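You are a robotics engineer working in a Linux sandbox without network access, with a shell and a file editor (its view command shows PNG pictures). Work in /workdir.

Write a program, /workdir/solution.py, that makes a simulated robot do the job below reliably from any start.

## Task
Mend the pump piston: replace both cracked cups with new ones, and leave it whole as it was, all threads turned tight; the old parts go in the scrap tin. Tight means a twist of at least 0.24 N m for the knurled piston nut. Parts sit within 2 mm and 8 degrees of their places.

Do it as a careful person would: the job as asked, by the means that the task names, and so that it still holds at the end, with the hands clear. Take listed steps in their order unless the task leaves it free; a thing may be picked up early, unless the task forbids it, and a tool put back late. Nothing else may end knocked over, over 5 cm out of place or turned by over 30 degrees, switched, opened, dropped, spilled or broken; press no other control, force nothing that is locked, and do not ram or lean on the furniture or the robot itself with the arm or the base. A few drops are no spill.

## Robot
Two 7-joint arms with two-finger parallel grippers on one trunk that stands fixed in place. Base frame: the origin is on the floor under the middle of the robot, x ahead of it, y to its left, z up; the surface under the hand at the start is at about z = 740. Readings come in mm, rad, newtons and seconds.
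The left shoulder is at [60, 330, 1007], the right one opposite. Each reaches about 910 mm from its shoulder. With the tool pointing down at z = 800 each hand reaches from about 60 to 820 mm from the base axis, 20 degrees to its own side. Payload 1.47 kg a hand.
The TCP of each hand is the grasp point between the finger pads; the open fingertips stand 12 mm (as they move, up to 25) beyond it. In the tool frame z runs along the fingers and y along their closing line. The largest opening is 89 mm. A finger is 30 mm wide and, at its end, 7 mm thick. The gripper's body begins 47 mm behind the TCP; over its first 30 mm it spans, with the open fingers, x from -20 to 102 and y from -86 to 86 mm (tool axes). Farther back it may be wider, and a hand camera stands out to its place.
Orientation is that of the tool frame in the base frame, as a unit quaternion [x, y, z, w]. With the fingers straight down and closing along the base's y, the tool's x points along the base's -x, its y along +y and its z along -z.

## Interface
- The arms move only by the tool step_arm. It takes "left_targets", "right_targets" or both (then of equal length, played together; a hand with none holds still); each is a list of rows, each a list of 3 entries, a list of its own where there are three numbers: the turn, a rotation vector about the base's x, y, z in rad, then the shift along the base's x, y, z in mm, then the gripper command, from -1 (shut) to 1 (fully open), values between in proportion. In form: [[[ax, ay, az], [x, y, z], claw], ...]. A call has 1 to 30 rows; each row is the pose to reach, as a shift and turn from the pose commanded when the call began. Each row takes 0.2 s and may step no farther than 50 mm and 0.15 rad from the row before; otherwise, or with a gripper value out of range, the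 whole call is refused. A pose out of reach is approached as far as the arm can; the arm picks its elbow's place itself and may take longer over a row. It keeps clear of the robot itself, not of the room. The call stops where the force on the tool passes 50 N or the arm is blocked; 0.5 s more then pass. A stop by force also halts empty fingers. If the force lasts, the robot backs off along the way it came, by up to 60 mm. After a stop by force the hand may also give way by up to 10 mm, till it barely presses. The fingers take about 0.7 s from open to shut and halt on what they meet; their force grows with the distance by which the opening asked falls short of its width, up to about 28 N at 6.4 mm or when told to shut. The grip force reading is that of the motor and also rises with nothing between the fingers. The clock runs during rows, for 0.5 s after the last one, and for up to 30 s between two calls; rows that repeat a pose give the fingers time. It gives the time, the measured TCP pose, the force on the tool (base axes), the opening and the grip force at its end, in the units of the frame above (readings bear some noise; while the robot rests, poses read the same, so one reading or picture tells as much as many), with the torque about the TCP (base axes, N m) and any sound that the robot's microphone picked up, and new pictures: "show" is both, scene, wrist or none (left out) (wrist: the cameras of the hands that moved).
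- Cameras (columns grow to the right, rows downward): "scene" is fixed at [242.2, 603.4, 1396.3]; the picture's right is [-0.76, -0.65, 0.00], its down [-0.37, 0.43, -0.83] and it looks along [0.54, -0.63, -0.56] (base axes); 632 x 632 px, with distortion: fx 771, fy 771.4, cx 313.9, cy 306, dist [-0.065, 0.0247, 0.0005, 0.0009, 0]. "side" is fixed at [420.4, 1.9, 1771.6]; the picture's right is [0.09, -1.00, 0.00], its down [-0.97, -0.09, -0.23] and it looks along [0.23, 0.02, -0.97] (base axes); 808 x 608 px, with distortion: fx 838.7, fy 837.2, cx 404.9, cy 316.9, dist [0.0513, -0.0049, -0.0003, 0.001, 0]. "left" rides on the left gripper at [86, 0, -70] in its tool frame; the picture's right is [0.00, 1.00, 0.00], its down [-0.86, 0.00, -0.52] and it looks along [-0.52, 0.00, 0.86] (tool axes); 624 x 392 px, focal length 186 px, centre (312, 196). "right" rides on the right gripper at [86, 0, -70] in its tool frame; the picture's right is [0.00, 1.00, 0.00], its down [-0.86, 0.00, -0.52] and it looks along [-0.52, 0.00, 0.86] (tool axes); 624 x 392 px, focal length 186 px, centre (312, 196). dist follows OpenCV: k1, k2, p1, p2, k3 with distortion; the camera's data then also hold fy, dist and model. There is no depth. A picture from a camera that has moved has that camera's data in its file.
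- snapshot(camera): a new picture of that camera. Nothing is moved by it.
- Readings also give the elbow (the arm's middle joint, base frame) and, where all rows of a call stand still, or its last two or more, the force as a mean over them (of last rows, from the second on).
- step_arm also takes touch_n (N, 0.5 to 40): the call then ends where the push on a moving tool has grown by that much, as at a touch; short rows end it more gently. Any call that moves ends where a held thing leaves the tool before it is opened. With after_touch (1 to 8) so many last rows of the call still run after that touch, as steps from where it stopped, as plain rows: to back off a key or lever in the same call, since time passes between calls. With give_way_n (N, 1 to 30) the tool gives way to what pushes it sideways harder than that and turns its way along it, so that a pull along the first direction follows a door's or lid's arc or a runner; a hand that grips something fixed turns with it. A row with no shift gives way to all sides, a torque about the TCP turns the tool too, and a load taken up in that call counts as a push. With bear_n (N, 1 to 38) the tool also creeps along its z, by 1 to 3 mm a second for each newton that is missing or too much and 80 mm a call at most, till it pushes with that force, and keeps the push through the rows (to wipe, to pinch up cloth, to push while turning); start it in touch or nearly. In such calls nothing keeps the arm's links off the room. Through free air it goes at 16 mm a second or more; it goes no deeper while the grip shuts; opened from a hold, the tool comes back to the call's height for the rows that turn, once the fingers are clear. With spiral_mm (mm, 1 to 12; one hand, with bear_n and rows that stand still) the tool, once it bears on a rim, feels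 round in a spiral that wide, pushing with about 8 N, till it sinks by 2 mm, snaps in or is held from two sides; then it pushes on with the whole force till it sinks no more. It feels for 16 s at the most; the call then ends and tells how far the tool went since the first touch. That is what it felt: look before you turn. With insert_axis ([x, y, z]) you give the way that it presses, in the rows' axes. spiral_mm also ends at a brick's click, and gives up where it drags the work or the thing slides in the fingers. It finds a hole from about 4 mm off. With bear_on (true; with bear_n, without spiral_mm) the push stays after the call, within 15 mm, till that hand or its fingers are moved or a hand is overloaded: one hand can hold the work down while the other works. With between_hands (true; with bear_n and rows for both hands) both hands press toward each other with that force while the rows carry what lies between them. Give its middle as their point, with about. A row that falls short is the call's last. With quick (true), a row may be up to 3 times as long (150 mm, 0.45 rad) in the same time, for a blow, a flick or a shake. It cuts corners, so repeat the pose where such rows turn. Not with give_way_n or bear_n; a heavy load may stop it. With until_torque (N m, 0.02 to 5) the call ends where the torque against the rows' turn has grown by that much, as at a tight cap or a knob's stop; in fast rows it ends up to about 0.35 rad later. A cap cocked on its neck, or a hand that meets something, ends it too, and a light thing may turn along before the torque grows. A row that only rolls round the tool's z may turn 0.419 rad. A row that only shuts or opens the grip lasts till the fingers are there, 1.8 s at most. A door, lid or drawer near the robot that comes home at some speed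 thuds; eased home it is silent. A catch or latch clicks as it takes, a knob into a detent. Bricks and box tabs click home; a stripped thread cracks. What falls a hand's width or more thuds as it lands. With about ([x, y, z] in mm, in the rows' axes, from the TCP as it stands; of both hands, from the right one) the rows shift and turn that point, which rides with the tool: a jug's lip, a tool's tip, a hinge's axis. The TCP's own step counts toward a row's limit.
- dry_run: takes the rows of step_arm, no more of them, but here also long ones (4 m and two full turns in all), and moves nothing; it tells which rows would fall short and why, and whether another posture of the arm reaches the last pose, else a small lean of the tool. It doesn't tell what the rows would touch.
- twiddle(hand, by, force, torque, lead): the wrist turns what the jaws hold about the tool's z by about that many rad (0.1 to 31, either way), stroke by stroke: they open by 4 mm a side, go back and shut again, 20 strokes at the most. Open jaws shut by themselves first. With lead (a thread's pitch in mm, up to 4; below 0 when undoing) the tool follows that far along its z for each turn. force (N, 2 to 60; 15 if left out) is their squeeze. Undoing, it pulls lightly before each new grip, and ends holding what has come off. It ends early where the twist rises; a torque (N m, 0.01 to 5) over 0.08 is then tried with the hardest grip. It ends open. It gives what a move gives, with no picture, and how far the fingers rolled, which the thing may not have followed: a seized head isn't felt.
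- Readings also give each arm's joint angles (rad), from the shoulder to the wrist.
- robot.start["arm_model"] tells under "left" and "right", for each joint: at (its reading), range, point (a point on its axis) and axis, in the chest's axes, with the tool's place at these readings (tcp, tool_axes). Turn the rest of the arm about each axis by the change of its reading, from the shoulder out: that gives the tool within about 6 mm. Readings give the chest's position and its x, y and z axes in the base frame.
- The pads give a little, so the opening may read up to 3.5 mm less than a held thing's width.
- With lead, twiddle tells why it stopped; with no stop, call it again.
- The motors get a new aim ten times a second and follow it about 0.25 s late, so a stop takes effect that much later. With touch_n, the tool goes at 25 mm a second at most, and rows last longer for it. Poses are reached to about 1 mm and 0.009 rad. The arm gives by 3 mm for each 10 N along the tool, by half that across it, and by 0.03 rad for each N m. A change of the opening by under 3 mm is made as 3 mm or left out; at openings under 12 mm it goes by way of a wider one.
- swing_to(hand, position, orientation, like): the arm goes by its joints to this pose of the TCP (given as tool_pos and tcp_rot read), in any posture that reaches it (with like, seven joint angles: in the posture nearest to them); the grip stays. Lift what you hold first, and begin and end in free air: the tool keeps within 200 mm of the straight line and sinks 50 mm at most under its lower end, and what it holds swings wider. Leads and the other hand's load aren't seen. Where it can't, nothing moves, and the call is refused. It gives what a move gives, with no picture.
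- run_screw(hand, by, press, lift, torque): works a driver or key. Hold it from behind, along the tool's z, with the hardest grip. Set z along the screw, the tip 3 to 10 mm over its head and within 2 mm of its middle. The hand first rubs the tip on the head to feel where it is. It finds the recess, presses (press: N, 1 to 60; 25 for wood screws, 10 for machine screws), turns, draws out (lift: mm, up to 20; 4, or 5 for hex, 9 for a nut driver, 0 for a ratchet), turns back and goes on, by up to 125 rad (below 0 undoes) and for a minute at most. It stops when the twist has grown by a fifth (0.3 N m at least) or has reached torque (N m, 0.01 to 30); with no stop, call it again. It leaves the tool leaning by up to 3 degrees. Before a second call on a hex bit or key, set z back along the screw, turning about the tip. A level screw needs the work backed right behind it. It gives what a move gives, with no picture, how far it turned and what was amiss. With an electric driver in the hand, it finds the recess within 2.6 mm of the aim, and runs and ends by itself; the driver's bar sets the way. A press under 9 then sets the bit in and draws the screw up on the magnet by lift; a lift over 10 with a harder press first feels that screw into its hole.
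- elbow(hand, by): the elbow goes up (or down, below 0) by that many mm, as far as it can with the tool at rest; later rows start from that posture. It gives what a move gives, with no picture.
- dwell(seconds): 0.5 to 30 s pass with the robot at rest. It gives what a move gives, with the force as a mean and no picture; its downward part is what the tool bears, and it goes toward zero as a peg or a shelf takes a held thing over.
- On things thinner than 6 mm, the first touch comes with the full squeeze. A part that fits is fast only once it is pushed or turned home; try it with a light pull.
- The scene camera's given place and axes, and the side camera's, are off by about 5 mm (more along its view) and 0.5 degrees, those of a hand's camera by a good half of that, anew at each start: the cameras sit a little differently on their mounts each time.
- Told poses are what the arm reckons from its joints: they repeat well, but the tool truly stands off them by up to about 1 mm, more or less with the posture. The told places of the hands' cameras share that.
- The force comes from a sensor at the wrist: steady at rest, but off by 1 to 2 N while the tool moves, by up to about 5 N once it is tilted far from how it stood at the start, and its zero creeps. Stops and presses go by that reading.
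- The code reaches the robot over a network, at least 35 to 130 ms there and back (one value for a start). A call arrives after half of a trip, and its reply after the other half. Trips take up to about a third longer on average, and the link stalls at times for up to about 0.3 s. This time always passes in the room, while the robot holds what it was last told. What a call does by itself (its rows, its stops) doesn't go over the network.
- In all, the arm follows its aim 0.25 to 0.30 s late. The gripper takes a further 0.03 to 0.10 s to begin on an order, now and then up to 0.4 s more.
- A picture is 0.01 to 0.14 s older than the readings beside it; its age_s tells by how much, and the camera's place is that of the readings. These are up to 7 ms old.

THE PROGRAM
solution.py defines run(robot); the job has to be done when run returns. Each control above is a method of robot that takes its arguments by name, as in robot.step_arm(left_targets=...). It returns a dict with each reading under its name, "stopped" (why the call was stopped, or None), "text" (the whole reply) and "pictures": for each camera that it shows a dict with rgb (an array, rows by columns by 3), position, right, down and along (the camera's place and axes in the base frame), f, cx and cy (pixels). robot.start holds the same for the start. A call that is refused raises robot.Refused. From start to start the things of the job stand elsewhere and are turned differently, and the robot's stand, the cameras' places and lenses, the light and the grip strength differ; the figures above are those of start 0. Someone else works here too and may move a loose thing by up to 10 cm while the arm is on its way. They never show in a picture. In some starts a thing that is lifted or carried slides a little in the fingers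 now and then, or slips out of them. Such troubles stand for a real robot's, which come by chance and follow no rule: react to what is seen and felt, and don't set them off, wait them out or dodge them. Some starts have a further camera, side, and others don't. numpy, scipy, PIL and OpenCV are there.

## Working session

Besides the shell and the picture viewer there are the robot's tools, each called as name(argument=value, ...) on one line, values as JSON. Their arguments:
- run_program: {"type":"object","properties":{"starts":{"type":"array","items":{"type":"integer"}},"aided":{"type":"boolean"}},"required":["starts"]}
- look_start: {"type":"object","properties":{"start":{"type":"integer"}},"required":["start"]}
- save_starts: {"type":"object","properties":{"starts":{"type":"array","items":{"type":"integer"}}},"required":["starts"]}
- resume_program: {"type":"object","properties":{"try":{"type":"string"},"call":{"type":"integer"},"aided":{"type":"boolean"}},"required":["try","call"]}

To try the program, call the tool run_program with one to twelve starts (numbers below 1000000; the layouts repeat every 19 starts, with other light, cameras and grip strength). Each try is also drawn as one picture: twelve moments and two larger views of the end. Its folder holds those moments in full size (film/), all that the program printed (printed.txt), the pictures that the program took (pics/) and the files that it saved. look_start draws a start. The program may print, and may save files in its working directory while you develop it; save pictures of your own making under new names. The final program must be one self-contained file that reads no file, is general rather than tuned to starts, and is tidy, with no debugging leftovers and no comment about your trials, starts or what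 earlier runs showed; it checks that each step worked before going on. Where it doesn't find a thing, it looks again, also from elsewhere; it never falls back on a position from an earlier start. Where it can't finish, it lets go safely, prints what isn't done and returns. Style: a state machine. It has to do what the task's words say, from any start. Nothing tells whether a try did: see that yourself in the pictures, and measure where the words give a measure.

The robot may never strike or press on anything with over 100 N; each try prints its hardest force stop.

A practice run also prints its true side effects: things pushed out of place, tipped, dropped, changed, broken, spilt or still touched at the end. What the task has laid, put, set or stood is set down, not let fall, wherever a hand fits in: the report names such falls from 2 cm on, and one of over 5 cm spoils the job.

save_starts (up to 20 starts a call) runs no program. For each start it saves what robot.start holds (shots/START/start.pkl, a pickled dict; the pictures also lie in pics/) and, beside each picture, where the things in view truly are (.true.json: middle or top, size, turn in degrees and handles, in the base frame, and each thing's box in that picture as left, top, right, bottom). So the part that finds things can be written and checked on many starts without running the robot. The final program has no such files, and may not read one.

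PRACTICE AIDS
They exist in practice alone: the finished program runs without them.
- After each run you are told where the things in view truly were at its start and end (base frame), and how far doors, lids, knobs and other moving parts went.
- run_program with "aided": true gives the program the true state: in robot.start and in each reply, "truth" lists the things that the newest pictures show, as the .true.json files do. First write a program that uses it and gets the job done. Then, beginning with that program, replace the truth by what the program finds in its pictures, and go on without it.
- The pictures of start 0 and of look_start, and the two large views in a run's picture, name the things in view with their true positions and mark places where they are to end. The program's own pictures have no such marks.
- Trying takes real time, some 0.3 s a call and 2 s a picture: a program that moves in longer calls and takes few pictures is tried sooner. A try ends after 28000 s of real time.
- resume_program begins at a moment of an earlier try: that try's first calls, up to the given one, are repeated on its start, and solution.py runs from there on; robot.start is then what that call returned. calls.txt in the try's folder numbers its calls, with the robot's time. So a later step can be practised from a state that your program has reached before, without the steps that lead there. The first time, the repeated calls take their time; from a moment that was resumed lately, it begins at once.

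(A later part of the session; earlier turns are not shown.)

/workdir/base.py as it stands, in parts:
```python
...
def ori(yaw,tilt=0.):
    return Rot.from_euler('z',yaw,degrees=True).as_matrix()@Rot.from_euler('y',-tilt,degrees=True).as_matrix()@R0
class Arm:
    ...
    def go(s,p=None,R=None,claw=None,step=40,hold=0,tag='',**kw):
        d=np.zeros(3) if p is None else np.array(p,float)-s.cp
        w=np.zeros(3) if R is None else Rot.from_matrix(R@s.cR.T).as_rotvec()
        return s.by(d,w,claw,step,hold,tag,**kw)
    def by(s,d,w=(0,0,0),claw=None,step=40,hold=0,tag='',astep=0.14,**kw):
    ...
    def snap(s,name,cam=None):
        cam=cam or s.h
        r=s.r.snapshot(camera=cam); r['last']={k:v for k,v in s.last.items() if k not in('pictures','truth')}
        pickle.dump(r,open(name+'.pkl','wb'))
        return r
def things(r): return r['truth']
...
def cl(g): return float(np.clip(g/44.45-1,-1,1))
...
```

View /tmp/t.png

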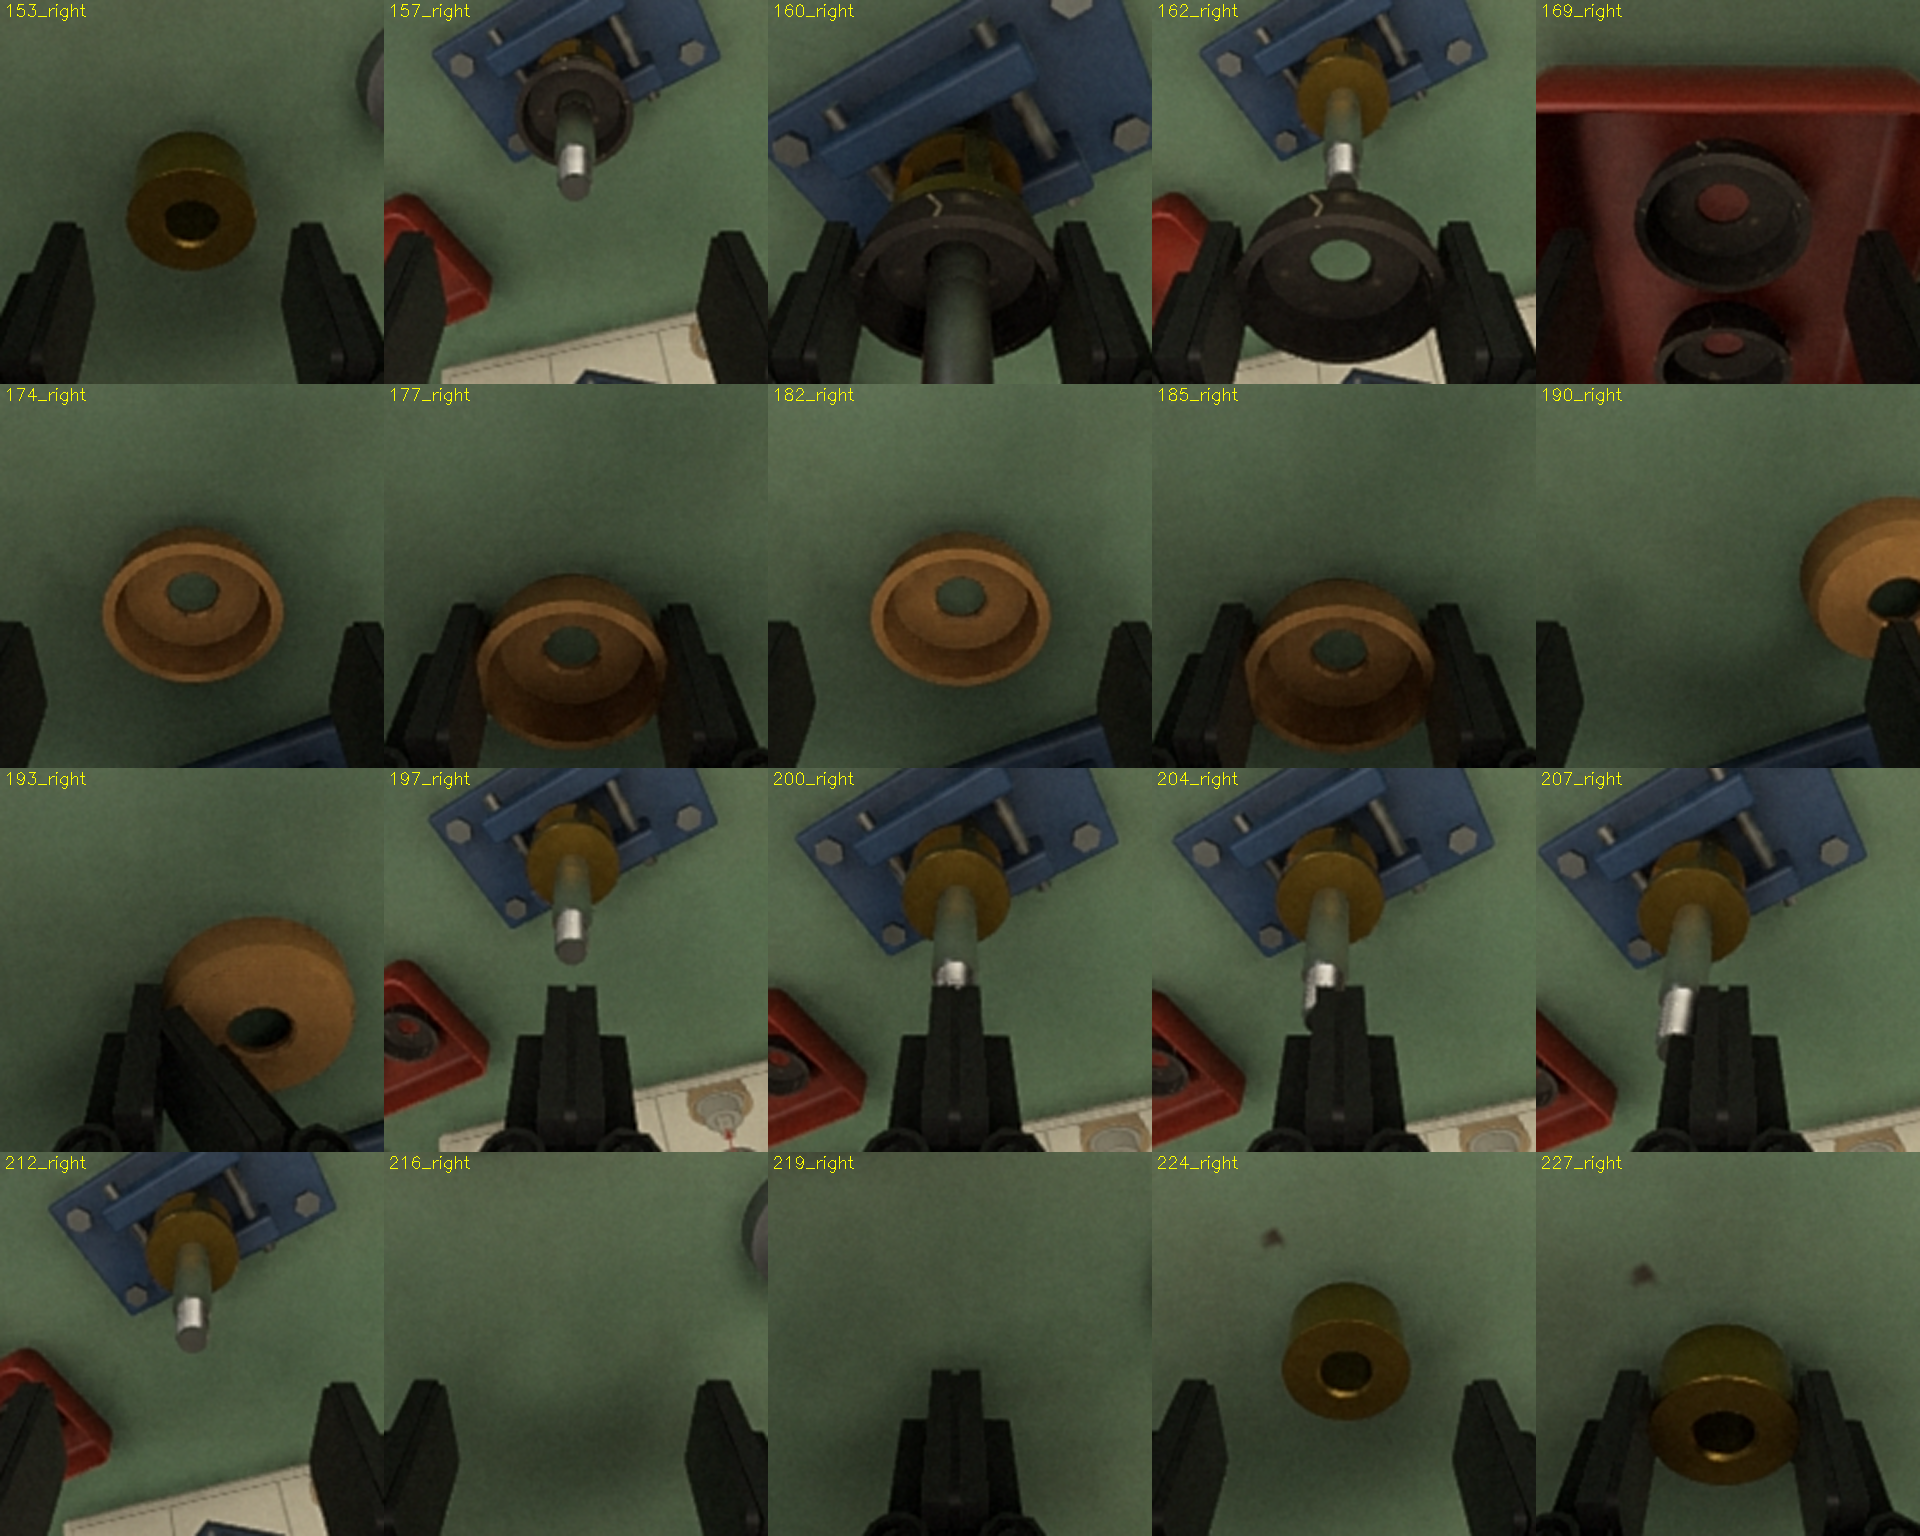

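```bash
cd /workdir; cat > vis0.py <<'E'
import numpy as np, cv2, pickle, json
from scipy.spatial.transform import Rotation as Rot
from scipy.optimize import least_squares
class Cam:
    def __init__(s,p,fix=np.zeros(6)):
        s.p=p; s.rgb=np.asarray(p['rgb'])
        M=np.array([p['right'],p['down'],p['along']],float)
        u,_,vt=np.linalg.svd(M); M=u@vt
        s.C=np.array(p['position'],float)+M.T@fix[:3]; s.M=Rot.from_rotvec(fix[3:]).as_matrix()@M
        s.f=np.array([p['f'],p.get('fy',p['f'])]); s.c=np.array([p['cx'],p['cy']])-0.5; s.d=p.get('dist')
    def proj(s,P):
        q=(P-s.C)@s.M.T; x=q[...,:2]/np.maximum(q[...,2:],1e-3)
        if s.d is not None:
            k1,k2,p1,p2,k3=s.d; r2=(x**2).sum(-1,keepdims=True); a,b=x[...,:1],x[...,1:]
            x=x*(1+k1*r2+k2*r2**2)+np.concatenate([2*p1*a*b+p2*(r2+2*a*a),p1*(r2+2*b*b)+2*p2*a*b],-1)
        return x*s.f+s.c
    def ray(s,uv):
        x=(np.asarray(uv,float)-s.c)/s.f
        return np.concatenate([x,np.ones_like(x[...,:1])],-1)@s.M
def load(f):
    r=pickle.load(open(f,'rb')); return r, list(r['pictures'].values())[0]
def circ(c,r,z,n=72):
    t=np.arange(n)*2*np.pi/n
    return np.stack([c[0]+r*np.cos(t),c[1]+r*np.sin(t),np.full(n,z)],-1)
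def overlay(cam,pts,centre,half=60,sc=6,gain=1.6):
    u=np.round(cam.proj(np.array(centre,float))).astype(int)
    im=cv2.copyMakeBorder(cam.rgb,200,200,200,200,0)[u[1]-half+200:u[1]+half+200,u[0]-half+200:u[0]+half+200]
    im=cv2.resize(np.clip(im*gain,0,255).astype(np.uint8),None,fx=sc,fy=sc,interpolation=cv2.INTER_CUBIC)[...,::-1].copy()
    for P in pts:
        for q in (cam.proj(P)-u+half+0.5)*sc-0.5: cv2.circle(im,tuple(np.round(q).astype(int)),1,(255,255,0),-1)
    return im
def sheet(ims,cols,out):
    ims=list(ims)
    while len(ims)%cols: ims.append(ims[0]*0)
    cv2.imwrite(out,np.vstack([np.hstack(ims[i:i+cols]) for i in range(0,len(ims),cols)]))
E
cat > g1.py <<'E'
from vis0 import *
import scipy.ndimage as ni
# calibrate start 2's right camera on the rod-end ring and the bolts
obs=[]
for n in ['a0','a1','a4','a5','a6']:
    r,p=load(f'runs/002_start2/{n}.pkl'); cam=Cam(p)
    g=cam.rgb.astype(float).mean(2); g=np.log(g+10)
    best=None
    for dx in np.arange(-8,8,.2):
        D=np.array([[dx,dy,0] for dy in np.arange(-8,8,.2)])[:,None]
        v=[ni.map_coordinates(g,cam.proj(circ([600,-10],rr,883.7,36)+D).transpose(2,0,1)[::-1],order=1).mean(1) for rr in (3.8,5.7,8)]
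        s=v[0]+v[2]-2*v[1]; k=s.argmax()
        if best is None or s[k]>best[0]: best=(s[k],D[k,0])
    print(n,best); obs.append((p,np.array([600,-10,883.7]),cam.proj(np.array([600,-10,883.7])+best[1])))
def res(x): return np.concatenate([Cam(p,x[:6]).proj(P+[x[6],x[7],0])-u for p,P,u in obs]+[x[:3]/3*.3,x[3:6]/.005*.3,x[6:]/1*.3])
s=least_squares(res,np.zeros(8)); print(s.x,np.round(s.fun,2)); fix=s.x[:6]; np.save('fix2.npy',fix)
ims=[]
def part(name,c,z,cs,d='006_start2'):
    r,p=load(f'runs/{d}/{name}.pkl'); cam=Cam(p,fix)
    ims.append(overlay(cam,[circ(c,rr,z+h,48) for rr,h in cs],[*c,z+10],half=52))
cup=[(26,15),(22.5,15),(8.5,4),(20,4),(22.5,0)]
part('a8',[477,23],740,cup,'002_start2')
part('put_spacer0',[479.4,-270],740,[(19.3,23),(19.3,0),(8.5,23)])
part('put_follower0',[480,-190],740,[(15,23),(19.3,0),(19.3,10),(15,10),(8.5,23)])
part('put_nut0',[480,-110],740,[(18,15),(18,0),(6,15)])
part('a6',[600,-10],869,[(18,15),(18,0),(6,15),(26,-12),(26,-39)],'002_start2')
part('rod1',[600,-10],815,[(6,68.5),(8,52),(20,0),(8,0)],'004_start2')
sheet(ims,3,'/tmp/t.png')
E
python3 g1.py
```

```text
a0 (np.float64(0.8492019737888707), array([ 2. , -1.2,  0. ]))
a1 (np.float64(1.2921510676032693), array([ 3.2, -1.4,  0. ]))
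a4 (np.float64(1.345214693606347), array([-1.2, -3. ,  0. ]))
a5 (np.float64(1.633096316098234), array([-3.8,  1.2,  0. ]))
a6 (np.float64(1.3725527622996587), array([ 5.6, -1.4,  0. ]))
[ 1.26238644e+00 -1.93261778e+00  4.50185131e+00 -7.94179872e-04
  4.86711902e-04  6.11547055e-04 -7.93635244e-02 -1.77184811e-02] [-0.01 -0.09  0.2   0.16 -0.19  0.39 -0.05 -0.31  0.04 -0.14  0.13 -0.19
  0.45 -0.05  0.03  0.04 -0.02 -0.01]
```

View /tmp/t.png

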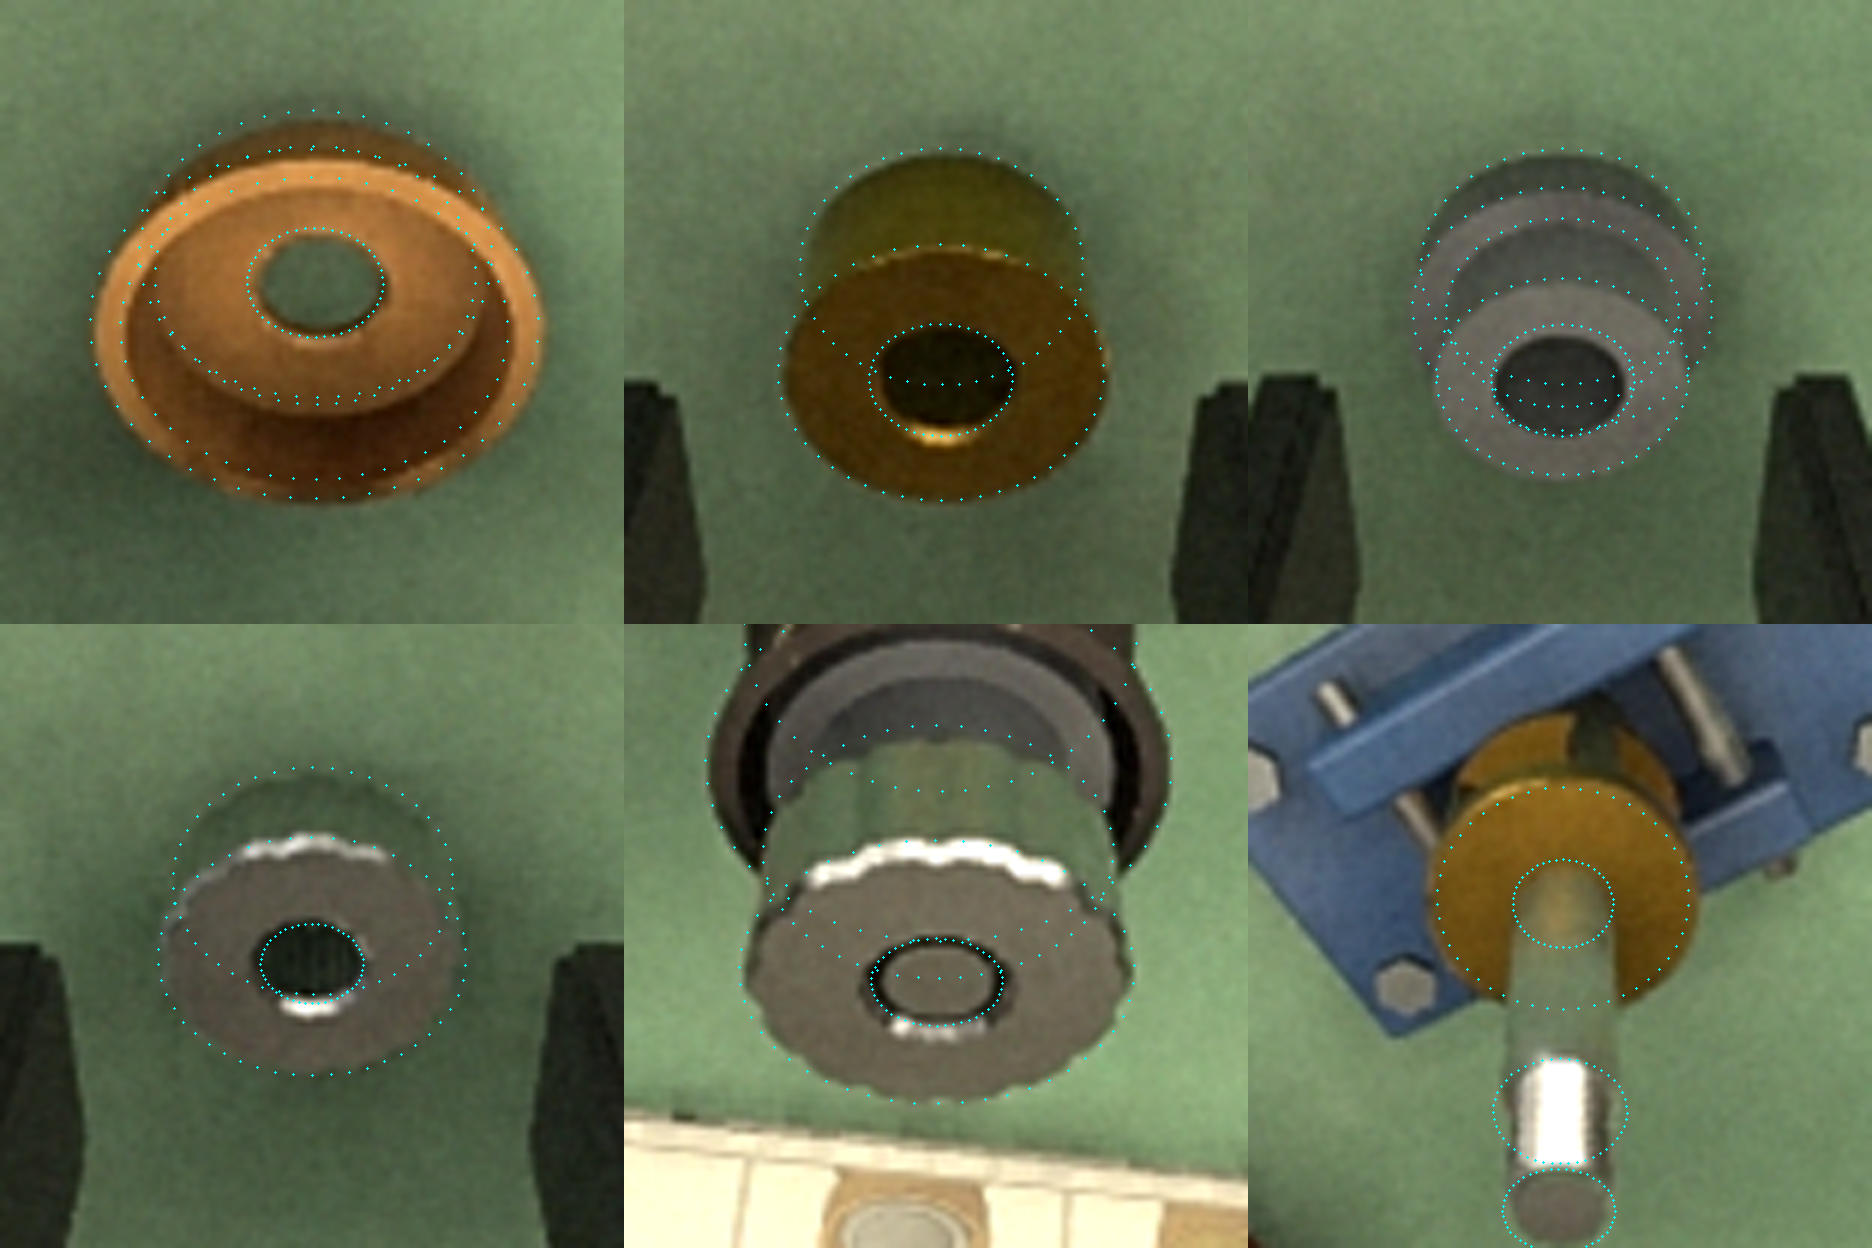

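```bash
cd /workdir; cat base.py > solution.py; cat >> solution.py <<'E'
def run(robot):
    import contextlib,io
    T=things(robot.start)
    P=np.array([*[t for t in T if 'nut' in t['name']][0]['centre'][:2],0.])
    arms={h:Arm(robot,h) for h in('left','right')}
    h='left' if P[1]>0 else 'right'; sg=1 if h=='left' else -1
    a=arms[h]
    with contextlib.redirect_stdout(io.StringIO()):
        for k,b in arms.items():
            s=1 if k=='left' else -1
            b.go([300,s*330,900],ori(s*20),hold=2); b.snap(f'f_{k}_89')
            b.by([0,0,0],claw=cl(40)); b.snap(f'f_{k}_40')
            b.by([0,0,0],claw=1); b.go([300,s*330,1000],ori(s*20))
        a.go(P*[.75,1,1]+Z*1000,ori(0),hold=2); a.snap('survey'); a.snap('scene','scene')
        az=np.degrees(np.arctan2(P[1]-sg*330,P[0]-60))
        a.go(P+Z*945,ori(az+sg*30),hold=2); a.snap('p0')
        for i,y in enumerate((30,120,210,300)):
            a.go(P+Z*905,ori(az+sg*y),hold=2); a.snap(f'p{i+1}')
        a.go(P+Z*945,ori(az+sg*210),hold=2); a.snap('p5')
        a.go(P+Z*945,ori(az+sg*120))
        a.go(P+Z*895,ori(az+sg*30),hold=2); a.snap('p6')
    a.by([0,0,0],claw=-1,tag='grip',hold=2); a.snap('p7')
    a.by([0,0,0],claw=1,tag='open'); a.go(P+Z*945)
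    cups=[np.array(t['centre'][:2]) for t in T if 'new' in t['name']]
    best=min(((np.hypot(c[0]-60,c[1]-s*330),k,tuple(c)) for c in cups for k,s in(('left',1),('right',-1))))
    if best[0]<700:
        a.go([300,sg*330,1000],ori(sg*20))
        b=arms[best[1]]; s=1 if best[1]=='left' else -1; c=np.array([*best[2],0])
        az=np.degrees(np.arctan2(c[1]-s*330,c[0]-60)); Y=ori(az+s*20)
        b.go(c+Z*950,Y); b.go(c+Z*795,Y,hold=2); b.snap('c0'); b.snap('c0s','scene'); b.go(c+Z*766,Y,claw=cl(60),hold=1)
        for g in (54,50.5,47,43.5):
            b.by([0,0,0],claw=cl(g),tag=f'g{g}'); b.snap(f'cg{g}')
        b.by([0,0,0],claw=1); b.go(c+Z*950,Y)
E
```

```text
(no output)
```

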